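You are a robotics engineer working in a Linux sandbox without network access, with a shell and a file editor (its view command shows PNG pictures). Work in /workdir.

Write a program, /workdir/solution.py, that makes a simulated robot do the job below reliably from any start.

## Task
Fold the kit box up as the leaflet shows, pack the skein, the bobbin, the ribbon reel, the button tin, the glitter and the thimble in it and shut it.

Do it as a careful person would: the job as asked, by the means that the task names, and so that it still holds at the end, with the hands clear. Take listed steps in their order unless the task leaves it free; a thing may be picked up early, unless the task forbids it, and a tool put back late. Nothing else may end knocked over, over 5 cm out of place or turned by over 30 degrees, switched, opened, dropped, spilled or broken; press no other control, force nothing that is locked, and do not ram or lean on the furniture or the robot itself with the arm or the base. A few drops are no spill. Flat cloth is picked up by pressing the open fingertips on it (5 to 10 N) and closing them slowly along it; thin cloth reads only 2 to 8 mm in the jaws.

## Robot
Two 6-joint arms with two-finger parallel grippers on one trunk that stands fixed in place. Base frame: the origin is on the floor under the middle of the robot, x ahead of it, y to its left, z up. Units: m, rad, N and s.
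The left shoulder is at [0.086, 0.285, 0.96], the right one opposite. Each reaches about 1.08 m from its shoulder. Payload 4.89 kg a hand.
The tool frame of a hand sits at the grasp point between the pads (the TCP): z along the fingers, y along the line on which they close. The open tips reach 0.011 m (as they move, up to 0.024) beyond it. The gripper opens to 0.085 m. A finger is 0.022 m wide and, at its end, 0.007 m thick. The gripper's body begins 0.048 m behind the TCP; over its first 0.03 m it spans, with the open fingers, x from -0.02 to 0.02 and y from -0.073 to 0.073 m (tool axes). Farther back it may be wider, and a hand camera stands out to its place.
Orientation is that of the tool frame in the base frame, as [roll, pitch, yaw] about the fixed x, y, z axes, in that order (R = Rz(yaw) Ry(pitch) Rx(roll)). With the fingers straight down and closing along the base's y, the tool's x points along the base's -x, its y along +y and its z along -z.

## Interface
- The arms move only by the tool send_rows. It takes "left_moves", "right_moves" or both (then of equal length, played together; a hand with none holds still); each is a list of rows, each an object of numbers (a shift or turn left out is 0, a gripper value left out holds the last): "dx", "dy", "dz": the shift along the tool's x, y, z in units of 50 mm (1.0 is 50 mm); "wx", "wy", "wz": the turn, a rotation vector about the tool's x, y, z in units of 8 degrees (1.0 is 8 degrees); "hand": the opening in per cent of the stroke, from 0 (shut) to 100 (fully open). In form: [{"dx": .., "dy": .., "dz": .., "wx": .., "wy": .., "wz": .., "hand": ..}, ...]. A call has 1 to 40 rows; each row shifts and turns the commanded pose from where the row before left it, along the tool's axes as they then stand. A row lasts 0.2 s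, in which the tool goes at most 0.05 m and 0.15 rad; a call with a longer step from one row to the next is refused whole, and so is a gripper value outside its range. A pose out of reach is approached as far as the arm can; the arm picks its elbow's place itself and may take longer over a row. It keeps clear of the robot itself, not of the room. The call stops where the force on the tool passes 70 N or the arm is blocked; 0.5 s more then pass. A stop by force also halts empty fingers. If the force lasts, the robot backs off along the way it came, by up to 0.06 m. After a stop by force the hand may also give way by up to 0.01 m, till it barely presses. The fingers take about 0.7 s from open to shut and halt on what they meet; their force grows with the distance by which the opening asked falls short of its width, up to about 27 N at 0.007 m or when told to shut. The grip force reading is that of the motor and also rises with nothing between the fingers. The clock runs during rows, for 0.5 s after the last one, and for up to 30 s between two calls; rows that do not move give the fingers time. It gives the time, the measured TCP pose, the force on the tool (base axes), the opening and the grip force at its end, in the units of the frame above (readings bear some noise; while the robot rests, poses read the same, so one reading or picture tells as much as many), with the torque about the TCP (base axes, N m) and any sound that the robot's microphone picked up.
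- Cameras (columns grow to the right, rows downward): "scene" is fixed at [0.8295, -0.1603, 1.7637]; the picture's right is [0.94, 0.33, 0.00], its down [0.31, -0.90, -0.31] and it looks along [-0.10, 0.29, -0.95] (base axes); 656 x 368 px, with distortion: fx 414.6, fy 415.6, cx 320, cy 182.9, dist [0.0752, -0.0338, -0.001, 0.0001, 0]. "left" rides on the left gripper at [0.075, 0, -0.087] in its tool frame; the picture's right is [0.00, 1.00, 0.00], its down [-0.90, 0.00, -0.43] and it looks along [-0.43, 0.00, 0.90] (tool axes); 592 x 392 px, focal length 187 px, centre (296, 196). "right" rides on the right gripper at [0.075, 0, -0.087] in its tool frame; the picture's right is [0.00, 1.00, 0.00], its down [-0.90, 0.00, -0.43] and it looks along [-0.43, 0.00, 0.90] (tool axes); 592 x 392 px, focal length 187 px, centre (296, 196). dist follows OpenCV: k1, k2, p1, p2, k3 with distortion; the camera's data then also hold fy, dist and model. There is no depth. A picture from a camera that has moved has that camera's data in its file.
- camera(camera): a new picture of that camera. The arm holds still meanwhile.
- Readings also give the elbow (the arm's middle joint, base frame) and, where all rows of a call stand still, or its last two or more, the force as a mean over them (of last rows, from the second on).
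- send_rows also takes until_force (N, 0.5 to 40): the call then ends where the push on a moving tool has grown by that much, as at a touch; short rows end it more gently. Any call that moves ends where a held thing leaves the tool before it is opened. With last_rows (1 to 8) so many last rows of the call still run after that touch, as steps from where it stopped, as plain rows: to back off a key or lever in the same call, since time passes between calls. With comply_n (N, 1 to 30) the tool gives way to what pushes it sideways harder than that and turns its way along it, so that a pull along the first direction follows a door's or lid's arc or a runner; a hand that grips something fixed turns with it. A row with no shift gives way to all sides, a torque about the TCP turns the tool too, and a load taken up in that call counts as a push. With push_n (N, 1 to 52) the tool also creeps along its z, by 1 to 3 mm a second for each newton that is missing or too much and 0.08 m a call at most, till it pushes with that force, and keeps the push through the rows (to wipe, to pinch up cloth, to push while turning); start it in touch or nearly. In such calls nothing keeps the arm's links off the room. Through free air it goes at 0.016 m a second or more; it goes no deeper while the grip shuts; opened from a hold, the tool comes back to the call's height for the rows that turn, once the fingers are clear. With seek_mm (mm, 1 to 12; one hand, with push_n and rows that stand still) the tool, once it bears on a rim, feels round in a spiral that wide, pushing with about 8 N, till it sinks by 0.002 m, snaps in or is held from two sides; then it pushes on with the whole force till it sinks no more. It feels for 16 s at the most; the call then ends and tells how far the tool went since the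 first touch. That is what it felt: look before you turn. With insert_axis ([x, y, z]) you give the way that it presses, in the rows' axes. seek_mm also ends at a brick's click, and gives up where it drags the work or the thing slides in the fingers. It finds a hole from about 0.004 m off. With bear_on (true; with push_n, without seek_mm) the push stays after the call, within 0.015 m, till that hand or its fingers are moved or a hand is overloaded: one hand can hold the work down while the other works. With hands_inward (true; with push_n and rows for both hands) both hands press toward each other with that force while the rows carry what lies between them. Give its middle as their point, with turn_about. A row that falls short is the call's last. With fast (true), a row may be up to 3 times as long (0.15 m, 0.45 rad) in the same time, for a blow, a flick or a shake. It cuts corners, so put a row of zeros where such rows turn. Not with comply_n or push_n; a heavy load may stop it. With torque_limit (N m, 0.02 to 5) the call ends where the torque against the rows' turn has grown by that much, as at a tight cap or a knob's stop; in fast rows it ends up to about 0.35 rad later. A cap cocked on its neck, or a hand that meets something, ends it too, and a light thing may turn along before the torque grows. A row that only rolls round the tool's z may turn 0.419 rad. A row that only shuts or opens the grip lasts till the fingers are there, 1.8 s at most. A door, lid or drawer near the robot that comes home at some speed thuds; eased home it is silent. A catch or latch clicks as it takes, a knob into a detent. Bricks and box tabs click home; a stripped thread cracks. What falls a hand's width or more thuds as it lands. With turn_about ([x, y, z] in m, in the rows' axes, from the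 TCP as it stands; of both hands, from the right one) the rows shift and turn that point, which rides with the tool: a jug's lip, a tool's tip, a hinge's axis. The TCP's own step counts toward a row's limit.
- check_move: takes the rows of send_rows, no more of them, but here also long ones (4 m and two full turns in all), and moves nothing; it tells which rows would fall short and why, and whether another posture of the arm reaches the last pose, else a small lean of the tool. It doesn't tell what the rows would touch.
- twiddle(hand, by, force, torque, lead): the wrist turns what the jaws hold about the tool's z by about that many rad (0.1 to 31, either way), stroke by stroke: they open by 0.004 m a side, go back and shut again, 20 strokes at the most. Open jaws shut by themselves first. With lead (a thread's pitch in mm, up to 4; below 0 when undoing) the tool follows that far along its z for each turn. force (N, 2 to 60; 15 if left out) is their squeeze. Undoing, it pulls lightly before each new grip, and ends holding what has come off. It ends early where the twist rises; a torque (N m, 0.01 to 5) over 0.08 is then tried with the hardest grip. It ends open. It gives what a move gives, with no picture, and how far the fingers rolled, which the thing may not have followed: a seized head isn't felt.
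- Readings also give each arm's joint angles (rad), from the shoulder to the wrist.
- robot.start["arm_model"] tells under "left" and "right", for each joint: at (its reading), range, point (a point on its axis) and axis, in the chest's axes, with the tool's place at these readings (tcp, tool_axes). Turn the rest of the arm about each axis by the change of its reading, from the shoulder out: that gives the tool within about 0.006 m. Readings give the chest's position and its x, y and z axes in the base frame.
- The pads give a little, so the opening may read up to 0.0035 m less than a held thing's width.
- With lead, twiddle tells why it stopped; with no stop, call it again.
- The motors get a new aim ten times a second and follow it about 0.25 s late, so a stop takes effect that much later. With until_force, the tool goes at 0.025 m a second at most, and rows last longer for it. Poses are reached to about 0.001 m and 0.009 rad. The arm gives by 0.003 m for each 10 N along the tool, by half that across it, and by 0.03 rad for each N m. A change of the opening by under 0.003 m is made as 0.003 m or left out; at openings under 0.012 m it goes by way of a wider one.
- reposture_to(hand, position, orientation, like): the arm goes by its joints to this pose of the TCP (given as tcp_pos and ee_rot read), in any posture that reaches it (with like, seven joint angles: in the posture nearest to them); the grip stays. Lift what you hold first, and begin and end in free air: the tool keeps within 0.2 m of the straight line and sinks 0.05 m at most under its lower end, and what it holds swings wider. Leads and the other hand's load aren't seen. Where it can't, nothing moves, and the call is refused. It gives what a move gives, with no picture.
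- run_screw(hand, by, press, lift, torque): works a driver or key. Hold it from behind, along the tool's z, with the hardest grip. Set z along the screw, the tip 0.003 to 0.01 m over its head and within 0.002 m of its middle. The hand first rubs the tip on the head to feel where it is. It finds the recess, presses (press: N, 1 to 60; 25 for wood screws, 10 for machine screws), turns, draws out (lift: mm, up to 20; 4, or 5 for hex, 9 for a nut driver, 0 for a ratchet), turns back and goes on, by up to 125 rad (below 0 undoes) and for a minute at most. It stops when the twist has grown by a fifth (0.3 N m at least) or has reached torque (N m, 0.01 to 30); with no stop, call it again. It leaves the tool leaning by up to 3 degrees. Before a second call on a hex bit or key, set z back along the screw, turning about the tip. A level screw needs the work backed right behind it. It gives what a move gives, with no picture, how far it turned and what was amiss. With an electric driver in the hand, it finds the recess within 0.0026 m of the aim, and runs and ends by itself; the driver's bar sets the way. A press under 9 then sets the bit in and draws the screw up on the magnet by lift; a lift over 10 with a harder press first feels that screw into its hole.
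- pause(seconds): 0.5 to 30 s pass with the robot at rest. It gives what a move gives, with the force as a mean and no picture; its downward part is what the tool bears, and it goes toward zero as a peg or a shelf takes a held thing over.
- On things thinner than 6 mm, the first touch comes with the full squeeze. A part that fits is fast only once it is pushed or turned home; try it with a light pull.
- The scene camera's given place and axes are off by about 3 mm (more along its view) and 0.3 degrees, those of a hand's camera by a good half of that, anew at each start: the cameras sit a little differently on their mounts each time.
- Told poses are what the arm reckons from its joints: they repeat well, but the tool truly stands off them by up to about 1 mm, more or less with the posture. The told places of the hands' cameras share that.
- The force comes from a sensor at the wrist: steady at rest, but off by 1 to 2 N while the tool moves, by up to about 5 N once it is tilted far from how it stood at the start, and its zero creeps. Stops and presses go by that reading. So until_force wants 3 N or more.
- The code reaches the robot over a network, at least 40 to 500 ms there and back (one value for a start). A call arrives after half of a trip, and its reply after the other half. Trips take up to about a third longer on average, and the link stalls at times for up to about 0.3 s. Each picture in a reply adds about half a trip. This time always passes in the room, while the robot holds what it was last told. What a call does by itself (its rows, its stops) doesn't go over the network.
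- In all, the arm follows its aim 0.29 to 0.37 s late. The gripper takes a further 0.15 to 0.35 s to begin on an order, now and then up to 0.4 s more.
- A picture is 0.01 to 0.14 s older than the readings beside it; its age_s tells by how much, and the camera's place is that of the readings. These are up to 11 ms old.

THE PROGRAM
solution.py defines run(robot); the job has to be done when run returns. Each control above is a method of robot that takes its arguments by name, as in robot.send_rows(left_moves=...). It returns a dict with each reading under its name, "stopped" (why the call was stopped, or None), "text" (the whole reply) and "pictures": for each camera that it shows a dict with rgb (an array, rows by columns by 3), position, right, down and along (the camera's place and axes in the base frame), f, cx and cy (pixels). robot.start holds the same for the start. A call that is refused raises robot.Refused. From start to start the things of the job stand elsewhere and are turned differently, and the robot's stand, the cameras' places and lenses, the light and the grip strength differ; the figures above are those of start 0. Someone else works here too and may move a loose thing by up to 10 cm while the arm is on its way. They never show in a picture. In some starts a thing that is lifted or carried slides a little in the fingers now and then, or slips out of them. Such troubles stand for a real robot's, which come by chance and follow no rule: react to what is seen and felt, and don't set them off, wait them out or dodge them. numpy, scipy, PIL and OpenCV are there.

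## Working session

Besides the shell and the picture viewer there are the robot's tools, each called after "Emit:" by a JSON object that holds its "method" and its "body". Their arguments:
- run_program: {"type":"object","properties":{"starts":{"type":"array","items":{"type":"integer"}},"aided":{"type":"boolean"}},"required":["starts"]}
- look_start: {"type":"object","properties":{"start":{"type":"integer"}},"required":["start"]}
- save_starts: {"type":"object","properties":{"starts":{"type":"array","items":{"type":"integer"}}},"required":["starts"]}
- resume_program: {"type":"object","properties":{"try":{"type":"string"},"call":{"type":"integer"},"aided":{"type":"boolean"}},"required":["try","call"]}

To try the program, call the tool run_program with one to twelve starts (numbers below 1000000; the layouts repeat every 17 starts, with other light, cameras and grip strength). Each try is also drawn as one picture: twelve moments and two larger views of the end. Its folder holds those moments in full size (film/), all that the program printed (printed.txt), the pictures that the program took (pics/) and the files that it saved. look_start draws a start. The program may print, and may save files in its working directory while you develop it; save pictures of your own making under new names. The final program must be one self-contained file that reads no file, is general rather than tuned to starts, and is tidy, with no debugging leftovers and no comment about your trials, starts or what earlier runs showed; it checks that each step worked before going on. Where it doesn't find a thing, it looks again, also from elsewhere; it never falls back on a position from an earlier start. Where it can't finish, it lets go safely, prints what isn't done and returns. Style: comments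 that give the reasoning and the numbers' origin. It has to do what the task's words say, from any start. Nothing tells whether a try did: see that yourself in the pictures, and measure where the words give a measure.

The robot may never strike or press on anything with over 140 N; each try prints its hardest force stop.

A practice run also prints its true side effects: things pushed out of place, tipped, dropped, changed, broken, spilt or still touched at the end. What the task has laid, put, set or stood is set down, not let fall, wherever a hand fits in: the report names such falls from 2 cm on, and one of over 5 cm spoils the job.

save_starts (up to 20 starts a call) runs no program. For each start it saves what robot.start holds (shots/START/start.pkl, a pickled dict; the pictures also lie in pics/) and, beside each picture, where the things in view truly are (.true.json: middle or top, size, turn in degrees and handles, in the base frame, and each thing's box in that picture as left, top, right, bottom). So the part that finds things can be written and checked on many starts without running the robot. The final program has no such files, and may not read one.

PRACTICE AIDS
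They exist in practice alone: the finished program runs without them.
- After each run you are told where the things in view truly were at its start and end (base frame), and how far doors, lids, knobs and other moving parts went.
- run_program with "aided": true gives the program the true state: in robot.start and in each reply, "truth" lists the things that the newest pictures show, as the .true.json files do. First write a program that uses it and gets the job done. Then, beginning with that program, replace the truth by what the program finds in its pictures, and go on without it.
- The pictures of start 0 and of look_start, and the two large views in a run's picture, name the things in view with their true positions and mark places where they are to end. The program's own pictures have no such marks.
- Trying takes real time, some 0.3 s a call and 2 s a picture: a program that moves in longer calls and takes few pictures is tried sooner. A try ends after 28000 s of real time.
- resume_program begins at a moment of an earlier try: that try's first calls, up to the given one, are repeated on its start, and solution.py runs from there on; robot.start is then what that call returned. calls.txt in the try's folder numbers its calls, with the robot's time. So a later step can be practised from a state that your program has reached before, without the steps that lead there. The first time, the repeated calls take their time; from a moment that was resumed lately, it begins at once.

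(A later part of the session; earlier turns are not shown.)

```bash
cd /workdir; cat src/h_plan.py src/i_look.py
```

```text
# ---------------------------------------------------------------------------------------------
# Choosing how to do a step
# ---------------------------------------------------------------------------------------------

CAMERA = vec(75, 0, -87)    # where a hand's camera sits, in the tool frame
# Standard errors of a camera's place and turn on its mount, from the robot's description.
MOUNT_DOUBT = vec(2, 2, 3, 0.25, 0.25, 0.25)


def risk(gap, spare=2):
    """Gaps under 25 and joints near their stops cost extra, on the scale of a step's variants."""
    return np.where((gap < 0) | (spare < 1), np.inf,
                    (np.clip(25 - gap, 0, 25) / 8) ** 2 + 2 * np.clip(2 - spare, 0, 1))


class Stand:
    """A place for the hand that does not act: in the air, or pressing down with a force."""

    def __init__(self, cost, pose, force=0, away=70 * UP):
        self.cost, self.pose, self.force = cost, pose, force
        self.above = shifted(pose, away) if force else pose


# A planned step: the script's arguments, the hands that rehearsed it, the idle hand's stand, and
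# the script that both hands go on with, if any.
Way = collections.namedtuple('Way', 'cost script arguments trial stand sequel', defaults=[None] * 5)


class Job:
    """The robot, what it knows of the room, and the means to plan a step."""

    def __init__(self, robot):
        self.room = Room()
        self.hands = RealHands(robot, self.room)
        self.mounts = {camera: np.zeros(6) for camera in (LEFT, RIGHT, 'scene')}
        self.load = None        # one of the six things, while a hand holds it

    @property
    def box(self):
        return self.room.box

    def place_box(self, box):
        """Take the box to be elsewhere, and what is packed in it along with it."""
        change = box.frame @ invert(self.box.frame)
        self.room.things = {name: thing.moved(change @ thing.frame) if is_packed(self, thing) else thing
                            for name, thing in self.room.things.items()}
        self.room.box = box

    def pictures_in(self, reply):
        arms = [Posture(side, self.hands.measured(side)).spheres(self.hands.width(side))
                for side in OTHER]
        return [Picture(shot, camera, arms, self.mounts) for camera, shot in reply['pictures'].items()]

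    def picture(self, camera):
        pictures = self.pictures_in(self.hands.call('camera', camera=camera))
        return next(picture for picture in pictures if picture.camera == camera)

    def twin(self, sides=OTHER):
        """A copy to rehearse with, that has these hands only."""
        twin = copy.copy(self)
        twin.room = copy.copy(self.room)
        twin.room.box, twin.room.things = self.box.bent({}), dict(self.room.things)
        twin.hands = Hands(twin.room, {side: self.hands.pose[side] for side in sides},
                           {side: self.hands.opening[side] for side in sides})
        return twin

    def rehearse(self, script, arguments, sides=OTHER):
        """Play a script on the model.  Returns the hands that played it, or None if it fails."""
        trial = self.twin(sides)
        try:
            script(trial, *arguments)
        except NoWay:
            return None
        return trial.hands

    def plan(self, script, variants, stands=None, shapes=None):
        """The cheapest Way to do a step, or None.

        `variants` are (cost, arguments) for the script.  With `stands`, the first argument is the
        one hand that the script moves, and stands(side) lists places for the other; `shapes` are
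        then the states of the box that it must keep clear of.
        """
        best, rated = Way(np.inf), {}
        for cost, arguments in sorted(variants, key=lambda variant: variant[0]):
            if cost >= best.cost:
                break
            trial = self.rehearse(script, arguments, arguments[:1] if stands else OTHER)
            if trial is None:
                continue
            cost += risk(trial.least, trial.spare) + sum(
                self.effort(side, Posture(side, pose))[0] for side, (pose, _) in trial.first.items())
            if not stands:
                best = Way(cost, script, arguments, trial) if cost < best.cost else best
                continue
            other = OTHER[arguments[0]]
            if other not in rated:
                places = stands(other)
                costs, spheres = self.rate(other, [[stand.above, stand.pose] for stand in places],
                                           0, 'card', shapes)
                costs += [stand.cost for stand in places]
                rated[other] = [(costs[i], places[i], spheres[i]) for i in costs.argsort()]
            swept = np.concatenate(trial.swept)
            for more, stand, spheres in rated[other]:
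                if cost + more >= best.cost:
                    break
                # A few poses of the acting hand rule out most places quickly.
                if cost + more + risk(gap_between(swept[::10], spheres[1]).min()) < best.cost:
                    gap = min(gap_between(swept, spheres[1]).min(), gap_between(swept[0], spheres[0]))
                    total = cost + more + risk(gap)
                    best = Way(total, script, arguments, trial, stand) if total < best.cost else best
        return best if best.cost < np.inf else None

    def rate(self, side, poses, opening, touch, shapes=None):
        """For each row of poses, what it costs an arm to take them all, and its spheres there."""
        posture, rows = Posture(side, poses), np.shape(poses)[:2]
        spheres = posture.spheres(opening)
        gaps = np.minimum(self.room.gap(spheres, touch, shapes), own_gap(spheres))
        costs = risk(gaps.reshape(rows).min(1), posture.spare.reshape(rows).min(1))
        return costs + self.effort(side, posture)[::rows[1]], spheres.reshape(*rows, -1, 3)

    def parking(self, side):
        """Places in the air for an idle hand: where it is, or high up on its own side."""
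        here, outward = self.hands.pose[side], 1 if side == LEFT else -1
        if self.load and side == self.load.side:
            return [Stand(0, here)]
        stands = [Stand(0, here)] if self.room.gap(self.hands.spheres(side))[0] > 25 else []
        for x, y in itertools.product((300, 450, 600), (100, 250, 400, 550)):
            place = vec(x, outward * y, self.room.top + 340)
            posture = Posture(side, frame(place, tool(180)))
            pose = posture.rolled_to(Posture(side, here).joints[:, 5].clip(-2.5, 2.5))[0]
            stands.append(Stand(1, pose))
        return stands

    def effort(self, side, posture):
        """A small cost for the way from where an arm is to each pose of a posture."""
        here = self.hands.pose[side]
        roll = posture.joints[:, 5] - Posture(side, here).joints[:, 5]
        return np.abs(roll) / 8 + norm(posture.poses[:, :3, 3] - here[:3, 3]) / 1000

    def begin(self, way):
        """Bring both hands to where a planned step starts."""
        goals = dict(way.trial.first)
        if way.stand is not None:
            other = OTHER[way.arguments[0]]
            goals[other] = way.stand.above, 0 if way.stand.force else self.hands.opening[other]
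        self.hands.travel(goals)

    def view(self, target, distance, sides=OTHER, cameras=range(0, 360, 45)):
        """A picture of a point from about straight above, by a hand whose camera stands toward
        one of these azimuths.  It comes in a list, which is empty if no hand gets there."""
        # This line of sight passes through the part of the picture that the fingers leave free.
        spot = CAMERA + distance * vec(-0.1, 0, 1)

        def look_from(job, side, axes):
            job.hands.travel({side: (frame(target - axes @ spot, axes), STROKE)})

        variants = []
        for side, camera, lean in itertools.product(sides, cameras, (0, 15, 30, 45)):
            axes = tool(camera, azimuth(self.hands.home(side)[:3, 3] * (0, 1, 0) - target), lean)
            if not self.load or side != self.load.side:
                variants.append((lean / 8, (side, axes)))
        way = self.plan(look_from, variants, self.parking)
        if way is None:
            return []
        self.begin(way)
        return [self.picture(way.arguments[0])]


# ---------------------------------------------------------------------------------------------
# Looking
# ---------------------------------------------------------------------------------------------

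def survey(job):
    """Find the blank, the table and the leaflet, and learn how the cameras sit on their mounts."""
    hands, room = job.hands, job.room
    pictures = job.pictures_in(hands.reply)
    hands.move({side: [shifted(pose, UP * max(5, room.top + 330 - pose[2, 3]))]
                for side, pose in hands.pose.items()}, step=45)
    box = search_box(Box((0, 0, room.top), 0), pictures, range(-180, 180, 4), vec(600, 100), 560)
    room.box = box = fit_box(box, pictures, dict(x=20, y=20, z=20, yaw=5), mounts=MOUNT_DOUBT)[0]
    room.table = find_table(pictures, box)
    for camera in (0, 90, -90, 180):
        room.leaflet = find_leaflet(pictures, box)
        if room.leaflet is not None:
            break
        pictures += job.view(carry(box.frame, (0, 100, 0)), 430, cameras=[box.yaw + camera])
    else:
        raise Trouble('the leaflet was not found, so the arms cannot keep clear of it')
    # Two pictures with the camera on opposite sides tell its mount's error from the blank's place.
    for side, camera in ((LEFT, -90), (LEFT, 90), (RIGHT, 90), (RIGHT, -90)):
        pictures += job.view(carry(box.frame, (-30, 0, 0)), 260, [side],
                             [box.yaw + camera + more for more in (0, -25, 25)])
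    room.box = fit_box(box, pictures, dict(x=5, y=5, z=5, yaw=1), mounts=MOUNT_DOUBT)[0]
    room.top = job.box.origin[2] = feel_top(job)
    for mount in job.mounts.values():
        mount[:] = 0
    room.box = fit_box(job.box, pictures, dict(x=5, y=5, yaw=1), mounts=MOUNT_DOUBT)[0]
    borne, expected = edge_tally(job.box, pictures, PANELS)
    if borne < 0.5 * expected:
        raise Trouble('the flat blank was not found')
    room.table[2, 3] = room.leaflet[2, 3] = room.top
    return pictures


def feel_top(job):
    """The table's height, from a touch on the blank."""
    def touch(job, side, camera):
        job.hands.travel({side: (job.box.pose(vec(-30, 0, 90), tool(camera)), 0)})
        job.hands.nudge(side, -82 * UP, step=20, touch='card')
        job.hands.press(side, -UP, 10, 18)

    way = job.plan(touch, [(0, (side, camera)) for side in OTHER for camera in range(0, 360, 90)],
                   job.parking)
    if way is None:
        raise NoWay('the blank is out of reach')
    job.begin(way)
    touch(job, *way.arguments)
    side = way.arguments[0]
    height = carry(job.hands.measured(side), TIP)[2] - CARD
    job.hands.nudge(side, 90 * UP)
    return height


def look(job, changed=(), pictures=None):
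    """Find the box anew, and the angles of the `changed` panels: first from where the hands are,
    then from right above, and at last by a search all round."""
    pictures = pictures or [job.picture(side) for side in OTHER]
    target = np.mean([job.box.corners()[name].mean(0) for name in ('floor', *changed)], axis=0)
    for attempt in range(5):
        box, sure = locate(job.box, pictures, changed)
        if not sure and attempt > 1:
            box = search_box(job.box, pictures, job.box.yaw + span(-60, 60, 3), job.box.origin, 160)
            box, sure = locate(box, pictures, changed)
        if sure:
            job.place_box(box)
            return
        if attempt == 1:
            pictures.append(job.picture('scene'))
        cameras = job.box.yaw + 135 * attempt + vec(-45, 0, 45) if attempt else range(0, 360, 45)
        pictures += job.view(target, 260 + 30 * attempt, cameras=cameras)
    raise Trouble('the box was not seen well enough')


def look_at_lid(job):
    """Find how the lid stands: roughly, so that the hands can keep clear of it, and then from both
    sides and from behind, where a gap under it shows."""
    pictures = [job.picture(camera) for camera in job.mounts]
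    job.place_box(swing_lid(job.box, pictures))
    for camera in (90, -90, 180):
        pictures += job.view(job.box.origin + WALL * UP, 270, cameras=job.box.yaw + camera + vec(0, -25, 25))
    job.place_box(swing_lid(job.box, pictures))
    look(job, pictures=pictures)


def glance(job, cameras=OTHER):
    """Correct the box's place from where the hands are, if it is seen well enough from there."""
    if job.hands.live:
        box, sure = locate(job.box, [job.picture(camera) for camera in cameras])
        if sure:
            job.place_box(box)
```

```bash
cd /workdir; cat src/j_fold.py src/k_steps.py
```

```text
# ---------------------------------------------------------------------------------------------
# Folding
# ---------------------------------------------------------------------------------------------

U, V = vec(1, 0, 0), vec(0, 1, 0)
HANDED = {-1: RIGHT, 1: LEFT}


def support(axes, direction):
    """How far the shut tips' end stands out from its middle along a direction."""
    return PAD_X * abs(axes[:, 0] @ direction) + PAD_Y * abs(axes[:, 1] @ direction)


def pins(job, spots):
    """Stands that pin the card at one of these (cost, u, v).  The shut fingers lean along their
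    width, the way in which they are stiff, to make room for the other hand."""
    stands = []
    for (cost, u, v), toward, lean in itertools.product(spots, range(0, 360, 30), (12, 22, 30)):
        for camera in (toward, toward + 180):
            axes = tool(camera, toward, lean)
            pose = job.box.pose(vec(u, v, CARD + support(axes, UP)), axes)
            stands.append(Stand(cost + abs(lean - 22) / 30, pose, 30))
    return lambda side: stands


def pusher(job, out, camera, lean):
    """The poses that put the lower edge of the fingers' flat face at a point, where that face
    looks against `out` and leans sideways only."""
    axes = tool(azimuth(out) + camera, azimuth(out) + 90, lean)
    spot = TIP - PAD_X * cos(camera) * U
    return lambda point: job.box.pose(point + PAD_Y * abs(axes[2, 1]) * UP, axes, spot)


def pry(job, side, at, crease, out, radius, angle):
    """Lift a flat panel by its free edge: the pads skim the table up to it, press against it
    and take it up with them by friction.  It springs back to about half of `angle`."""
    hands, edge = job.hands, (crease + radius * out) * (1, 1, 0)
    hands.travel({side: (at(edge + 7 * out + 80 * UP), 0)})
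    hands.go(side, at(edge + 7 * out + 6 * UP), touch='card')
    hands.go(side, at(edge + 7 * out - 1.5 * UP), step=4, touch='card')
    # The push tells where the table is.  The pads would stick on it, so they go 0.3 over it.
    skim = (np.clip(hands.force(side)[2] / hands.STIFFNESS, 0, 2.5) - 1.2) * UP
    bite = at(edge - 7.5 * out + skim)      # aimed 7.5 into the edge, for 17 N
    hands.go(side, *[at(edge + far * out + skim) for far in (7, 2)], bite, step=4, touch='card')
    hands.press(side, -job.box.frame[:3, :3] @ out, 17, 5)
    more = hands.pose[side][:3, 3] - bite[:3, 3]
    hands.go(side, *[shifted(at(swung(crease, out, radius - 7.5, a, -2.5)), more)
                     for a in span(0, angle, 5.5)[1:]], touch='card')
    hands.go(side, at(swung(crease, out, radius + 8, angle + 1, -2)),
             at(swung(crease, out, radius + 10, angle / 2 - 5)), step=20, touch='card')


# Card springs back to 0.58 of the angle that it was held at for some seconds.  For each kind of
# panel: its depth, the angle to hold it at, and the seconds.  Sides and wings then stand square;
# the flap stays at 70, as it must be pushed in from outside when the lid comes down.
BENDS = {'side': (SIDE, 168, 5), 'wing': (FLAP, 160, 4), 'flap': (FLAP, 130, 4)}


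def bend(job, side, name, along, camera, lean, more=0):
    """Bend a side, a wing or the flap up, pushing `along` from the middle of its crease."""
    hands, now = job.hands, job.box.angle[name]
    _, crease, out, _ = PANELS[name]
    crease = crease + along * np.cross(UP, out)
    radius, angle, seconds = BENDS[name.split()[-1]]
    at, grasp = pusher(job, out, camera, lean), radius - 8.5
    how = dict(step=20, touch='card', shapes=[job.box.bent({name: 0})])

    def pushing(a):
        # Up to square the flat face pushes the edge, and from there on the tips push the back.
        point = swung(crease, out, radius, a, -1.5) - np.interp(a, (50, 90), (14, 8.5)) * UP
        point = point if a < 90 else swung(crease, out, grasp, a, -1.5)
        return at(vec(*point[:2], max(point[2], 4)))

    first = max(20, now - 25)
    behind = swung(crease, out, radius + 10, first) * (1, 1, 0)
    if now < 20:
        pry(job, side, at, crease, out, radius, 55)
    else:
        hands.travel({side: (at(behind + 85 * UP), 0)})
    hands.go(side, at(behind + 4.5 * UP), *map(pushing, span(first, angle + more, 7)), **how)
    hands.wait(seconds)
    clear = swung(crease, out, grasp, 95, -20)
    hands.go(side, *map(pushing, span(angle + more, 105, 15)), at(clear), at(clear + 55 * UP), **how)


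def bend_ear(job, side, name, camera, more=0):
    """Sweep an ear round into the box, from outside, where bending the side has left it."""
    _, crease, out, _ = PANELS[name]
    inward = -np.sign(crease[1]) * V
    crease = vec(crease[0], np.sign(crease[1]) * HALF_V, 9)

    def at(angle, gap=0, rise=0):
        # Leaning a little keeps the wider part of the fingers off the ear's top.
        back = out * sin(angle) - inward * cos(angle)
        axes = tool(camera, azimuth(back), np.interp(angle, (0, 100), (4, 11)))
        point = swung(crease, out, 40, angle, -CARD / 2 - gap - support(axes, back), inward)
        return job.box.pose(point + rise * UP, axes)

    hands, how = job.hands, dict(touch='card', shapes=[job.box.bent({name: 180})])
    first = min(job.box.angle[name] - 8, 30)
    hands.travel({side: (at(first, 8, 75), 0)})
    hands.go(side, at(first, 8), *map(at, span(first, 162 + more, 15)), **how)
    hands.wait(3)
    hands.go(side, *map(at, span(162 + more, 72, 20)), at(72, 0, 75), step=25, **how)


def raise_front(job, side, hand):
    """Raise the front wall, and bend the inner wall over till it lies nearly level."""
    hands, at, v = job.hands, pusher(job, U, 180, 0), -hand * 8 * V
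    floor, top = vec(HALF_U, 0, CARD / 2) + v, vec(HALF_U, 0, 53) + v
    pry(job, side, at, vec(140, 0, CARD / 2) + v, U, 52, 62)
    track = [vec(202, 0, 4) + v]
    for angle in span(8, 104, 6):
        point = swung(floor, U, 99 if angle > 20 else 102, angle, -1.5)
        track.append(point - min(14, point[2] - 4) * UP)
    track += [swung(top, UP, 42, angle, -1.5, -U) for angle in span(40, 80, 10)]
    hands.go(side, *map(at, track), step=20, touch='card', shapes=())
    hands.go(side, rolling(job, vec(48, 0, 58) + v, 22), step=10, touch='card', shapes=())


def rolling(job, point, lean):
    """The pose of the hand that rolls the inner wall down, with its fingers' edge at a point."""
    return job.box.pose(point, tool(180, 180, lean), TIP - PAD_X * U)


HOLD = (85, 34)     # u and z to aim the holding hand at: 20 into the wall's top, for 28 N


def holding(job, hand, u, z, v=11, camera=50):
    """The pose of the hand that holds the front wall's top, from the right (`hand` -1) or the
    left (1).  Its tips' lower edge slopes down outward, so it presses down and in at once; with
    `camera` 0 that edge is level."""
    axes = tool(180 + hand * camera, hand * 90, 30)
    return job.box.pose(vec(u, hand * v, z), axes, TIP + hand * 7 * V)


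def roll(job, side, hand):
    """Bring the other hand onto the front wall's top, and roll the inner wall down."""
    other, how = OTHER[side], dict(touch='card', shapes=(), close=True)
    job.hands.travel({side: (rolling(job, vec(48, -hand * 8, 58), 22), 0),
                      other: (holding(job, hand, 92, 95, 90), 0)}, touch='card', shapes=())
    job.hands.go(other, holding(job, hand, 94, 70), **how)
    job.hands.go(other, holding(job, hand, 88, 52), holding(job, hand, *HOLD), step=6, **how)
    roll_down(job, side, hand)


def catch_front(job, side, hand):
    """Push a front wall that has sprung back upright again, and slip onto its top."""
    def behind(angle, gap=0, rise=0):
        u, _, z = swung(vec(HALF_U, 0, CARD / 2), U, WALL, angle)
        return holding(job, hand, u + 7 + gap, z - 14 + rise)

    now, how = job.box.angle['front wall'], dict(touch='card', shapes=())
    job.hands.travel({side: (behind(now, 16, 85), 0)})
    job.hands.go(side, behind(now, 16), *map(behind, span(now, 92, 8)), step=15, **how)
    job.hands.go(side, holding(job, hand, 91, 51), holding(job, hand, 87, 52),
                 holding(job, hand, *HOLD), step=5, **how)


def roll_again(job, side, hand):
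    """Bring the other hand onto the inner wall, and roll that down."""
    other = OTHER[side]
    job.hands.travel({side: (holding(job, hand, *HOLD), 0),
                      other: (rolling(job, vec(20, -hand * 25, 115), 22), 0)}, touch='card', shapes=())
    job.hands.go(other, rolling(job, vec(44, -hand * 8, 70), 22), touch='card', shapes=(), close=True)
    roll_down(job, other, hand)


def roll_down(job, side, hand):
    """Roll the inner wall down till its two tabs click into their slots.  They scrape over the
    floor on the way, which takes 20 N, and the other hand holds against that."""
    hands, other, how = job.hands, OTHER[side], dict(touch='card', shapes=(), close=True)
    hold, clicks = functools.partial(holding, job, hand), job.hands.clicks

    def down(angle, v):
        point = swung(vec(80.5, -hand * v, 54), -U, 42 + angle / 20, angle, 0.5, -UP)
        return rolling(job, point, 22 + angle / 7)

    def squeeze(*ways):
        hands.move({side: [rolling(job, vec(u, hand * 4, z), 31) for u, z, _ in ways],
                    other: [hold(u, HOLD[1]) for _, _, u in ways]}, step=3, **how)

    hands.go(side, *[down(angle, 8 - angle / 6.5) for angle in span(5, 65, 10)], step=10, **how)
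    squeeze((70, 14, 82), (75, 17, 80), (79, 19, 79), (83, 21, 78), (86, 22, 77))
    for _ in range(2 if hands.live else 1):
        # Push on, and upward so that friction eases the tabs; then draw and press the wall down.
        for more in range(3, 19, 3):
            if hands.clicks >= clicks + 2 or norm(hands.force(side)) > 36:
                break
            squeeze((86 + more, 22 + more / 4, 77 - 0.6 * more))
        squeeze((87, 12, 79))
        hands.go(other, hold(81, HOLD[1], camera=0), **how)
        if hands.clicks >= clicks + 2:
            break
    # The inner hand leaves first, as a wall that has not locked would spring up against it.
    hands.move({side: [rolling(job, vec(u, hand * 4, z), 31) for u, z in ((60, 17), (28, 25), (25, 85))],
                other: [hold(86, HOLD[1], camera=0)] * 3}, step=15, **how)
    hands.go(other, hold(86, 75, camera=0), hold(92, 110, 90, 0), **how)


def raise_back(job, side, hand, camera, slant):
    """Raise the back wall, and the lid with it, by a wing.  The hand turns with the wing, from
    leaning back by `slant`.  The wall sinks to about 30 again, but its crease is made."""
    hands, crease = job.hands, vec(-HALF_U, hand * 87, CARD / 2)

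    def at(angle, off=0):
        axes = tool(camera, 0, angle - slant)
        return job.box.pose(swung(crease, -U, 138, angle, 16) - off * axes[:, 2], axes)

    without_wing = [job.box.bent({f'{HANDED[hand]} wing': 0})]
    hands.travel({side: (at(0, 90), 34)})
    hands.go(side, at(0), touch='card', shapes=without_wing)
    hands.grip(side, 0, shapes=without_wing)
    hands.expect_hold(side, 1, 8)
    hands.go(side, *map(at, span(0, 88, 6)), step=25, touch='card', shapes=())
    hands.wait(3)
    hands.go(side, *map(at, span(80, 45, 8)), step=25, touch='card', shapes=())
    hands.grip(side, 42, shapes=())
    hands.go(side, at(45, 85), touch='card', shapes=())


def drag(job, side, goal, hand, along, camera, lean):
    """Take the box by a side that stands, and slide it over the table to the frame `goal`."""
    hands, name = job.hands, f'{HANDED[hand]} side'
    axes = turn(U, hand * (job.box.angle[name] - 90)) @ tool(camera, 0, lean)
    grip = frame(swung(vec(along, hand * HALF_V, CARD / 2), hand * V, 24, job.box.angle[name])
                 - axes @ TIP, axes)
    start, how = job.box.frame, dict(touch='card', shapes=[job.box.bent({name: 0})])
    hands.travel({side: (shifted(start @ grip, 75 * UP), 34)})
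    hands.go(side, start @ grip, **how)
    hands.grip(side, 0, shapes=how['shapes'])
    hands.expect_hold(side, 1, 8)
    far, angle = apart(start, goal)
    hands.go(side, *between(start, goal, math.ceil(max(far / 15, angle / 3, 1))) @ grip,
             touch='card', shapes=())
    job.place_box(job.box.moved(goal))
    hands.grip(side, 34, shapes=())
    hands.nudge(side, 75 * UP, touch='card', shapes=[job.box.bent({name: 0})])


# ---------------------------------------------------------------------------------------------
# The ways of doing each fold
# ---------------------------------------------------------------------------------------------

def plan_bend(job, name, more=0):
    """The pin stands nearly in line with the push, or the blank would turn about it."""
    _, crease, out, _ = PANELS[name]
    kind, along = name.split()[-1], np.cross(UP, out)
    depths = {'side': (126, 150, 100), 'wing': (109, 135, 87), 'flap': (96, 130, 170, 250)}[kind]
    spots = [(abs(off) / 40 + i / 5, *(crease - depth * out + off * along)[:2])
             for i, depth in enumerate(depths) for off in (-25, 0, 25)]
    variants = [(abs(off) / 40 + abs(lean) / 3, (side, name, off, camera, lean, more))
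                for side in OTHER for off in (0, -20, 20) for camera in (0, 180) for lean in (0, -8, 8)]
    shapes = [job.box.bent({name: angle}) for angle in (45, 90, 135, 165)]
    return job.plan(bend, variants, pins(job, spots), shapes)


def plan_ear(job, name, more=0):
    end, hand = np.sign(PANELS[name][1][:2])
    spots = [(abs(u + 30) / 100 + abs(v + 20) / 100, end * u, hand * v)
             for u in (-70, -30, 10) for v in (-50, -20, 10)]
    variants = [(abs(cos(camera)), (side, name, camera, more))
                for side in OTHER for camera in range(0, 360, 45)]
    shapes = [job.box.bent({name: angle}) for angle in (-40, 45, 90, 135, 165)]
    return job.plan(bend_ear, variants, pins(job, spots), shapes)


def plan_two(job, first, second, stands, shapes):
    """A step that one hand begins while the other pins the box, and that both finish."""
    ways = [job.plan(second, [(0, (side, hand))]) for side in OTHER for hand in HANDED]
    way = job.plan(first, [(way.cost, way.arguments) for way in ways if way], stands, shapes)
    return way and way._replace(sequel=second)


def plan_front(job, name, more=0):
    spots = [(abs(u + 35) / 100, u, v) for u in (-35, -70, -120) for v in (-35, 0, 35)]
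    shapes = [job.box.bent({'front wall': 90, 'wall top': 90})]
    scripts = (raise_front, roll) if job.box.angle['wall top'] < 15 else (catch_front, roll_again)
    return plan_two(job, *scripts, pins(job, spots), shapes)


def plan_back(job, name, more=0):
    spots = [(0, u, v) for u in (0, 30) for v in (-35, 0, 35)]
    variants = [(abs(slant - 40) / 20, (side, hand, camera, slant)) for side in OTHER
                for hand in HANDED for camera in (0, 180) for slant in (25, 40, 55)]
    shapes = [job.box.bent({'back wall': angle}) for angle in (45, 75, 95)]
    return job.plan(raise_back, variants, pins(job, spots), shapes)


def plan_shut(job, name, more=0):
    # The pin bears on the outer half of the front wall's top, clear of the flap.
    stands, away = [], 45 * UP + 45 * heading(job.box.yaw)
    for hand, toward, lean in itertools.product(HANDED, (75, 55, 30, 0), (30, 45)):
        axes = tool(hand * toward, hand * toward, lean)
        edge = vec(87, hand * 35, 54.5)
        stands.append(Stand(0, job.box.pose(edge, axes, TIP + PAD_X * U), 18, away))
    shapes = [job.box.bent(AJAR)]
    return plan_two(job, lower_lid, tuck, lambda side: stands, shapes)


def plan_drag(job, goal):
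    variants = [(abs(along) / 60 + abs(lean) / 20, (side, goal, hand, along, camera, lean))
                for hand in HANDED if abs(job.box.angle[f'{HANDED[hand]} side'] - 90) < 25
                for side in OTHER for along in (-45, -25, 0, 25, 45) for camera in (0, 180)
                for lean in (0, -20, 20)]
    shapes = [job.box.moved(pose) for pose in between(job.box.frame, goal, 4)]
    return job.plan(drag, variants, job.parking, shapes)


# A fold: how it is planned, the angles that it leaves, and the least angle that will do for each
# panel that is looked at afterwards.
Fold = collections.namedtuple('Fold', 'plan angles least')


def leaflet_folds():
    """The folds in the leaflet's order."""
    folds = {}
    for hand in (RIGHT, LEFT):
        # Bending a side far over presses its ears on the floor, which leaves them bent outward.
        side, ears = f'{hand} side', (f'{hand} front ear', f'{hand} back ear')
        folds[side] = Fold(plan_bend, {side: 90, **dict.fromkeys(ears, -40)},
                           {side: 82, **dict.fromkeys(ears, -90)})
    for ear in (f'{hand} {end} ear' for end in ('front', 'back') for hand in (RIGHT, LEFT)):
        folds[ear] = Fold(plan_ear, {ear: 90}, {ear: 80})
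    folds['front wall'] = Fold(plan_front, dict.fromkeys(LOCKED, 89.5), {'front wall': 80})
    for wing in ('right wing', 'left wing'):
        folds[wing] = Fold(plan_bend, {wing: 90}, {wing: 84})
    folds['flap'] = Fold(plan_bend, {'flap': 70}, {'flap': 52})
    folds['back wall'] = Fold(plan_back, {'back wall': 32, 'lid': 1}, {'back wall': 18})
    folds['lid'] = Fold(plan_shut, {'back wall': 90, 'lid': 91, 'flap': 90}, {'back wall': 80})
    return folds


FOLDS = leaflet_folds()


# ---------------------------------------------------------------------------------------------
# Where the box is best worked on
# ---------------------------------------------------------------------------------------------

# Runs of folds that are best done in one place, and the (x, y, yaw) where to begin the search for
# it: there the arms' model has most room for them.
STAGES = [(list(FOLDS)[:7], [(600, 100, 0)]),
          (list(FOLDS)[7:11], [(670, 100, 10), (660, 250, -35)]),
          (list(FOLDS)[11:], [(540, 150, 40), (640, 0, -30)])]


def forecast(job, pose, names):
    """The cost of these folds with the box at a pose; infinite if one cannot be done there."""
    trial, total = job.twin(), 0
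    trial.place_box(job.box.moved(pose))
    states = {}
    for name in names:
        states[name], trial.room.box = trial.box, trial.box.bent(FOLDS[name].angles)
    # The late folds are the most demanding, so they are asked first.
    for name in reversed(names):
        trial.room.box = states[name]
        way = FOLDS[name].plan(trial, name)
        if way is None:
            return np.inf
        total += max(way.cost - 4, 0)     # up to 4 is what any fold may cost in a good place
    return total


def free_places(job):
    """Level frames to which the box can be slid without sweeping anything or leaving the table."""
    box, room = job.box, job.room
    rim = np.vstack([carry(pose, np.insert(EDGES[name][0][::4], 2, 0, axis=1))
                     for name, pose in box.moved(np.eye(4)).panel_frames().items()
                     if name != 'wall top' and name != 'floor'])
    solids = room.fixed_solids() + [thing.solid() for thing in room.things.values()
                                    if not is_packed(job, thing)]
    # While the lid is flat, the pin needs the table under it and under the floor.  Later the box
    # has to stand on the table with room to spare, as the raised lid's weight hangs out behind.
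    borne = ([(u, v, 0) for u in (-280, 65) for v in (-70, 70)] if box.angle['back wall'] < 15
             else [(u, v, 0) for u in (-100, 95) for v in (-100, 100)])

    def gaps(poses):
        points = rim @ poses[:, :3, :3].transpose(0, 2, 1) + poses[:, None, :3, 3]
        return np.array([solid.distance(points).min() for solid in solids])

    need = np.minimum(gaps(box.frame[None]) - 3, 15)
    for x, y, yaw in itertools.product(range(460, 760, 30), range(-200, 360, 25), range(-60, 61, 10)):
        pose = level(vec(x, y, room.top), yaw)
        far, angle = apart(box.frame, pose)
        if far < 260 and carry(invert(room.table) @ pose, borne)[:, :2].min() > 5:
            way = between(box.frame, pose, math.ceil((far + 6 * angle) / 20) + 1)
            yield pose, lambda way=way: (gaps(way[-1:]) > need).all() and (gaps(way) > need).all()


def best_move(job, names):
    """A planned drag to where these folds go well, or None if it is best to stay."""
    def scaled(x, y, yaw):
        return vec(x / 50, y / 90, yaw / 20)

    spots = next(spots for stage, spots in STAGES if names[-1] in stage)
    best = (forecast(job, job.box.frame, names) - 2, None)
    if best[0] <= 0:
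        return None
    places = list(free_places(job))
    points = np.array([scaled(*pose[:2, 3], azimuth(pose[:3, 0])) for pose, _ in places]).reshape(-1, 3)
    rank = np.min([norm(points - scaled(*spot)) for spot in spots], axis=0)
    rank += 0.3 * norm(points - scaled(*job.box.origin[:2], job.box.yaw))
    budget = 40
    while budget > 0 and best[0] > 1 and rank.min(initial=np.inf) < np.inf:
        i = rank.argmin()
        rank[i], (pose, is_free) = np.inf, places[i]
        if is_free():
            cost = forecast(job, pose, names)
            way = plan_drag(job, pose) if cost < best[0] else None
            best = (cost, way) if way else best
            # Try somewhere else next, and not for long once there is a place that will do.
            rank += 1.5 * np.exp(-norm(points - points[i]) ** 2)
            budget -= 1 if best[0] == np.inf else 4
    return best[1]
```

```bash
cd /workdir; cat src/l_pack.py src/l_shut.py src/m_job.py
```

```text
# ---------------------------------------------------------------------------------------------
# Packing
# ---------------------------------------------------------------------------------------------

# The corners (u, v) of the part of the floor that ears, wings and flap keep clear of as the lid
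# comes down.
PACKING = vec(-76, -78), vec(68, 78)
# A place (u, v) for each thing, the skein lying along v.  Packed in order, things and fingers
# then keep 10 from each other and from the walls.
SLOTS = {'skein': (-2, 32), 'bobbin': (46, 37), 'ribbon reel': (-6, -53), 'button tin': (45, -31),
         'glitter': (-48, -8), 'thimble': (-47, 42)}


HELD = 10   # the jaws read more than this on any of the things; the soft skein squashes to 19
# A thing in a hand, and the tool's pose in the thing's frame.
Load = collections.namedtuple('Load', 'side thing grasp')


def spare_room(thing, poses):
    """How far inside the packing area a thing lies, at each of these poses in the box's frame."""
    outline = thing.outline(poses)[..., :2]
    return np.minimum(outline - PACKING[0], PACKING[1] - outline).min((1, 2))


def is_packed(job, thing):
    """Whether a thing lies in the packing area, give or take what pictures can tell."""
    return spare_room(thing, (invert(job.box.frame) @ thing.frame)[None])[0] > -4


def opening_for(thing, slope):
    """13 to spare a side; less where the jaws slope (a sine), or the lower one would be in the
    table before they are round the thing."""
    return thing.width + 26 - 22 * abs(slope)


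def grasps(thing):
    """Costs, and tool poses in a thing's frame, for taking it by its sides.  The hand leans to
    reach far, best away from its camera; a round thing lets the jaws stay level then."""
    is_round = thing.length == thing.width
    costs, poses = [], []
    for camera, lean, roll in itertools.product(
            range(0, 360, 15 if is_round else 180), (-25, -12, 0, 12, 22, 30, 37, 44),
            (0,) if is_round else (0, -10, 10, -20, 20, -27, 27, -33, 33, -38, 38)):
        axes = turn(heading(camera), roll) @ tool(camera, camera + 180, lean)
        # The pads' lowest corner stays 2.5 over the table, also while the jaws are still open.
        wide = opening_for(thing, axes[2, 1])
        low = 2.5 + PAD_X * abs(axes[2, 0]) + (wide / 2 + 5) * abs(axes[2, 1])
        middle = UP * thing.height * (0.7 if is_round else 0.5)
        beyond = min((middle[2] - low) / -axes[2, 2], 11)
        if beyond > -5:
            poses.append(frame(middle + (beyond - reach(thing.width)) * axes[:, 2], axes))
            costs.append(abs(lean) / 20 + (roll / 14) ** 2)
    return np.array(costs), np.array(poses)


def places_in_box(job, thing):
    """Costs, and poses in the box's frame, of the free places nearest to a thing's slot."""
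    offsets = np.arange(-10, 11) * np.abs(np.arange(-10, 11)) ** 0.5 * 3.5
    slot = vec(*SLOTS[thing.name], CARD)
    spots = grid(frame(slot), offsets, offsets).reshape(-1, 3)
    poses = np.array([level(spot, 90) for spot in spots[norm(spots - slot).argsort()]])
    free = job.room.clearance(thing.outline(job.box.frame @ poses) + 5 * UP) > 5
    poses = poses[free & (spare_room(thing, poses) >= 0)][:50]
    yaws = range(0, 360, 15 if thing.length == thing.width else 180)
    poses = np.concatenate([poses @ level(0 * UP, yaw) for yaw in yaws])
    return norm(poses[:, :3, 3] - slot) / 8, poses


def places_on_table(job, thing):
    """The same for free places on the table near the box, where both arms reach well."""
    box, offsets = job.box, span(-360, 360, 30)
    spots = grid(box.frame, offsets, offsets).reshape(-1, 3)
    costs = norm(spots - box.origin) / 100 + norm(spots - thing.frame[:3, 3]) / 200
    free = ((job.room.clearance(spots[:, None] + 30 * UP) > 85) & (norm(spots - box.origin) > 150)
            & (carry(invert(job.room.table), spots)[:, :2].min(1) > 60)
            & (norm(spots - thing.frame[:3, 3]) > 60) & (spots[:, 0] < 870))
    order = np.flatnonzero(free)[costs[free].argsort()][:30]
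    swings = (0, -30, 30, -60, 60)
    poses = [invert(box.frame) @ level(spots[i], azimuth(thing.frame[:3, 0]) + swing)
             for i in order for swing in swings]
    return (costs[order, None] + np.abs(swings) / 100).ravel(), np.reshape(poses, (-1, 4, 4))


def take(job, side, name, grasp):
    """Take a thing from where it stands."""
    hands, thing = job.hands, job.room.things[name]
    pose, wide = thing.frame @ grasp, opening_for(thing, grasp[2, 1])
    hands.travel({side: (shifted(pose, -75 * pose[:3, 2]), wide)})
    hands.go(side, shifted(pose, -42 * pose[:3, 2]), touch='things')
    job.load = Load(side, job.room.things.pop(name), grasp)
    # Feeling its way, as the thing may have been moved since the last picture.
    if hands.go(side, pose, step=5, touch='things', until_force=6):
        raise Trouble('a finger met something on the way down')
    hands.grip(side, 0, 'things')
    hands.expect_hold(side, HELD, wide - 4)


def bring(job, goal):
    """Carry the held thing, level, to over its `goal` in the box's frame.  It goes only as high as
    it has to, so that it would not fall far."""
    hands, (side, thing, grasp) = job.hands, job.load
    start, end = hands.pose[side] @ invert(grasp), job.box.frame @ goal
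    yaw, swing = azimuth(start[:3, 0]), wrap(azimuth(end[:3, 0]) - azimuth(start[:3, 0]))
    # Of the two ways to turn, the one that does not take the last joint past its stop.
    for swing in (swing, swing - math.copysign(360, swing)):
        count = math.ceil(max(norm(end[:2, 3] - start[:2, 3]) / 15, abs(swing) / 7, 1))
        poses = np.array([level(start[:3, 3] + share * (end[:3, 3] - start[:3, 3]), yaw + share * swing)
                          for share in np.linspace(0, 1, count + 1)])
        if Posture(side, poses @ grasp).smooth():
            break
    heights, above = np.full(len(poses), np.inf), np.full(len(poses), True)
    for height in range(112, 10, -6):
        poses[:, 2, 3] = job.room.top + height
        spheres = Posture(side, poses @ grasp).spheres(thing.width)
        free = np.minimum(job.room.clearance(thing.outline(poses)), job.room.gap(spheres)) > 13
        above &= free | (heights == np.inf)
        heights[above & free] = height
    if heights.max() == np.inf:
        raise NoWay('something is in the way')
    # Rising and sinking by 10 a step at most, it is up in good time.
    steps = np.arange(len(poses))
    poses[:, 2, 3] = job.room.top + (heights - 10 * (np.abs(steps - steps[:, None]) - 1).clip(0)).max(1)
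    hands.go(side, *poses @ grasp, step=20, touch='things')
    hands.expect_hold(side, HELD, STROKE)


def put(job, goal):
    """Lower the held thing till it stands, which is early if it has slid in the fingers."""
    hands, (side, thing, grasp) = job.hands, job.load
    thing = thing.moved(job.box.frame @ goal)
    pose = thing.frame @ grasp
    height = hands.pose[side][2, 3] - pose[2, 3]
    hands.go(side, shifted(pose, height * UP), touch='things')
    if height > 50:
        hands.go(side, shifted(pose, 45 * UP), step=15, touch='things')
    hands.go(side, shifted(pose, -1.5 * UP), step=5, touch='things', until_force=4)
    if hands.pose[side][2, 3] > pose[2, 3] + 20:
        hands.go(side, shifted(pose, height * UP), step=15)
        raise Trouble('it met something on the way down')
    hands.grip(side, max(hands.width(side), thing.width) + 8, 'things')
    job.load = None
    hands.go(side, shifted(pose, -35 * pose[:3, 2]), shifted(pose, 50 * UP - 35 * pose[:3, 2]),
             step=15, touch='things')
    job.room.things[thing.name] = thing


def deliver(job, side, goal):
    bring(job, goal)
    put(job, goal)


def fetch(job, side, name, grasp, goal):
    take(job, side, name, grasp)
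    deliver(job, side, goal)


def best_goals(job, side, thing, grasp, places, count):
    """The few cheapest (cost, goal) among `places` for a thing that is held in this way."""
    costs, goals = places
    poses = job.box.frame @ goals @ grasp
    near = Posture(side, poses).spare > 1
    if not near.any():
        return []
    rows = np.stack([poses[near] @ frame(-back * UP) for back in (0, 18, 35)], axis=1)
    costs = costs[near] + job.rate(side, rows, thing.width + 8, 'things')[0]
    return [(costs[i], goals[near][i]) for i in costs.argsort()[:count] if costs[i] < np.inf]


def plan_fetch(job, name, find_places):
    """The cheapest Way to bring a thing to one of the places that find_places gives, or None."""
    without = job.twin()
    thing = without.room.things.pop(name)
    (costs, poses), places, options = grasps(thing), find_places(without, thing), []
    rows = thing.frame @ np.stack([poses @ frame(-75 * UP), poses], axis=1)
    for side in OTHER:
        totals = costs + without.rate(side, rows, np.repeat(opening_for(thing, poses[:, 2, 1]), 2),
                                      'things')[0]
        options += [(totals[i], i, side) for i in totals.argsort()[:12] if totals[i] < np.inf]
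    best = None
    for total, i, side in sorted(options) if len(places[0]) else ():
        if best and total + places[0].min() + 1 > best.cost:
            break
        variants = [(costs[i] + cost, (side, name, poses[i], goal))
                    for cost, goal in best_goals(without, side, thing, poses[i], places, 5)]
        way = job.plan(fetch, variants, job.parking)
        best = way if way and (not best or way.cost < best.cost) else best
    return best


def plan_deliver(job, find_places):
    """The same for the thing that is held."""
    side, thing, grasp = job.load
    goals = best_goals(job, side, thing, grasp, find_places(job, thing), 30)
    return job.plan(deliver, [(cost, (side, goal)) for cost, goal in goals], job.parking)


def plan_pack(job, name):
    """Straight into the box; or, if the hand has to lean too far for that, first nearer to it."""
    if job.load:
        thing, plan = job.load.thing, functools.partial(plan_deliver, job)
    else:
        thing, plan = job.room.things[name], functools.partial(plan_fetch, job, name)
    direct = plan(places_in_box)
    if direct and (direct.cost < 6 or norm(thing.frame[:3, 3] - job.box.origin) < 280):
        return direct
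    way = plan(places_on_table) or direct
    if way is None:
        raise NoWay('the arms have no way to do it')
    return way


# ---------------------------------------------------------------------------------------------
# Shutting the lid
# ---------------------------------------------------------------------------------------------

LID_CREASE = vec(-HALF_U, 0, 53)    # once the back wall stands
AJAR = {'back wall': 88, 'lid': 48}  # as far as the lid goes while the other hand pins the box


def on_lid(job, hand, slope, off=vec(0, 0, 0)):
    """The pose of the shut hand that holds the lid down at a slope, near its free end.  It works
    left (`hand` 1) or right (-1) of the middle, and leans that way to make room for the other."""
    lean = min((90 - slope) * 0.45, 22)
    point = swung(LID_CREASE + hand * 50 * V, U, 140, slope, 1.5 + PAD_X * sin(lean))
    return job.box.pose(point + off, tool(hand * 90, hand * 90, lean), TIP + hand * 7 * V)


def lower_lid(job, side, hand):
    """Push the back wall up from behind, and the lid over."""
    def at(point):
        return job.box.pose(point + hand * 50 * V, tool(hand * 90), TIP + hand * 7 * V)

    job.hands.travel({side: (at(vec(-310, 0, 220)), 0)})
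    track = [at(vec(-310, 0, 75))]
    track += [at(swung(vec(-HALF_U, 0, CARD / 2), -U, 216, angle) - 22 * UP) for angle in span(30, 90, 6)]
    track += [on_lid(job, hand, slope) for slope in (84, 76, 66, 56, 48, 41)]
    job.hands.go(side, *track, step=20, touch='card', shapes=())
    job.box.angle.update(AJAR)


def tuck(job, side, hand):
    """Take the lid over with the other hand, fold the flap in behind the front wall and press the
    lid down, while the first hand stands behind the box."""
    hands, other, how = job.hands, OTHER[side], dict(touch='card', shapes=(), close=True)
    crease = LID_CREASE - hand * 25 * V

    def straddling(slope, lower, rise=0):
        # One open finger lies on the lid, 42 from its corner, and the other at `lower`.
        upper = swung(crease, U, LID - 42, slope, 1.5)
        opening, slant = norm(lower - upper), math.degrees(math.atan2(*(upper - lower)[[2, 0]] * (1, -1)))
        return job.box.pose((upper + lower) / 2 + rise * UP, tool(-hand * 90, 0, slant),
                            reach(opening) * UP), opening

    def on_flap(slope, angle, rise=0, depth=23):
        corner = swung(crease, U, LID, slope)
        return straddling(slope, swung(corner, U, depth, slope - angle, 1.5), rise)

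    def behind(u, z):
        return job.box.pose(vec(u, crease[1], z), tool(180, 180, 15), reach(70) * UP), 70

    flap = job.box.angle['flap']
    hands.travel({side: (on_lid(job, hand, 41), 0), other: on_flap(28, flap, 75)}, touch='card', shapes=())
    hands.go(side, on_lid(job, hand, 35), on_lid(job, hand, 29), step=8, **how)
    job.box.angle['lid'] = 60
    glance(job)
    hands.go(other, on_flap(28, flap, 25), on_flap(28, flap, 10), on_flap(28, flap),
             on_flap(25, flap + 3), on_flap(22, flap + 7), **how)
    hands.go(side, on_lid(job, hand, 29, vec(-10, hand * 10, 25)),
             job.box.pose(vec(-60, hand * 80, 130), tool(hand * 135, hand * 120, 15)),
             behind(-125, 90), **how)
    hands.go(side, behind(-112, 38), behind(-97, 38), step=10, **how)
    hands.go(other, *[on_flap(*way) for way in ((20, 84), (19, 92), (18, 98), (18, 104), (15, 104),
                                                (12, 104), (9, 104, 0, 20))], **how)
    hands.go(other, *[straddling(slope, vec(u, crease[1], z))
                      for slope, u, z in ((6, 84, 60), (3, 90, 59), (0, 94, 58), (-1.5, 94, 57))], **how)
    hands.wait(5)
    hands.nudge(other, 10 * UP, step=3, **how)
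    hands.nudge(other, 60 * UP, **how)
    hands.go(side, behind(-122, 38), behind(-142, 100), step=10, **how)


# ---------------------------------------------------------------------------------------------
# The job
# ---------------------------------------------------------------------------------------------

def retreat(job, height=125):
    """Let go of the card, and lift both hands clear of it."""
    hands = job.hands
    for side in sorted(OTHER, key=lambda side: -hands.pose[side][2, 3]):
        try:
            if 1.5 < hands.width(side) < 12:
                hands.grip(side, 30)
            rise = job.room.top + height - carry(hands.pose[side], TIP)[2]
            if rise > 0:
                hands.nudge(side, rise * UP, step=15)
        except Trouble as trouble:
            print(f'Could not lift the {side} hand: {trouble}')


def prepare(job, plan, name=None):
    """Plan a step and bring the hands to its start; again if the box, or the thing of this name,
    proves to be elsewhere."""
    def place():
        return job.room.things[name].frame if name else job.box.frame

    for _ in range(4):
        way, planned = plan(), place()
        if way is None:
            raise NoWay('the arms have no way to do it')
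        job.begin(way)
        if name:
            find(job, name, way.arguments[:1])
        else:
            look(job)
        far, angle = apart(planned, place())
        if far < 6 and angle < (6 if name else 2):
            job.begin(way)
            return way
    raise Trouble('it does not stay put')


def play(job, way):
    """Do a planned fold, with the other hand pinning the box."""
    hands, stand, pinning = job.hands, way.stand, OTHER[way.arguments[0]]
    hands.go(pinning, shifted(stand.pose, 6 * UP))
    # Leaning fingers give as much again as the arm does.
    hands.nudge(pinning, -(6 + 1.25 * stand.force / hands.STIFFNESS) * UP, step=9)
    hands.press(pinning, -UP, stand.force, 8)
    way.script(job, *way.arguments)
    hands.go(pinning, shifted(stand.pose, 4 * UP), stand.above, step=20)
    if way.sequel:
        way.sequel(job, *way.arguments)


def fold(job, name):
    """Make a fold and see that it has taken; if not, again and further."""
    plan, angles, least = FOLDS[name]
    more = 0
    for _ in range(4):
        try:
            if plan(job, name, more) is None:
                make_room(job, [name])
            play(job, prepare(job, lambda: plan(job, name, more)))
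            job.box.angle.update(angles)
        except Trouble as trouble:
            print(f'The {name} gave trouble: {trouble}')
            retreat(job)
        look(job, list(least))
        short = max(angle - job.box.angle[panel] for panel, angle in least.items())
        if short <= 0:
            if name == 'front wall':
                job.box.angle.update(angles)
            return
        print(f'The {name} is {short:.0f} degrees short')
        if short < 25:
            more = min(more + 5, 10)
    raise Trouble(f'the {name} could not be folded')


def make_room(job, names):
    """Slide the box to where these folds can be done, unless they can be done where it is."""
    way = best_move(job, names)
    if way is not None:
        goal = way.arguments[1]
        way = prepare(job, lambda: plan_drag(job, goal))
        drag(job, *way.arguments)
        look(job)


def recover(job):
    """After trouble with a thing: see whether the hand still holds it, and raise the hand."""
    if job.load is None:
        return
    hands, (side, thing, grasp) = job.hands, job.load
    hands.wait(1)
    if hands.opening[side] or hands.width(side) < HELD:
        under = hands.pose[side] @ invert(grasp)
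        under[2, 3] = job.room.top
        job.load, job.room.things[thing.name] = None, thing.moved(under)
    hands.nudge(side, max(job.room.top + 75 - carry(hands.pose[side], TIP)[2], 1) * UP, step=15)


def pack(job, name):
    """Put a thing in the box, and see that it lies there."""
    for _ in range(10):
        try:
            if job.load is None:
                find(job, name)
                if is_packed(job, job.room.things[name]):
                    return
                take(job, *prepare(job, lambda: plan_pack(job, name), name).arguments[:3])
            # The box is loose too: it is looked at before the way to it, and from right over it.
            look(job)
            way, planned = plan_pack(job, name), job.box.frame
            job.begin(way)
            side, goal = way.arguments
            bring(job, goal)
            glance(job, [side])
            if max(apart(planned, job.box.frame)) > 8:
                raise Trouble('the box has been moved')
            put(job, goal)
        except Trouble as trouble:
            print(f'The {name} gave trouble: {trouble}')
            recover(job)
    raise Trouble(f'the {name} could not be packed')


def shut(job):
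    """Shut the lid, and see that it stays shut."""
    for _ in range(4):
        try:
            make_room(job, ['lid'])
            play(job, prepare(job, lambda: plan_shut(job, 'lid')))
        except Trouble as trouble:
            print(f'The lid gave trouble: {trouble}')
        retreat(job, 250)       # over a lid that springs up again
        look_at_lid(job)
        gap = 180 - job.box.angle['back wall'] - job.box.angle['lid']
        if gap < 6 and job.box.angle['back wall'] > 80:
            return
        print(f'The lid stands {gap:.0f} degrees open')
        if gap > 60:
            for name in SIZES:
                pack(job, name)     # something may be in its way
    raise Trouble('the lid could not be shut')
```

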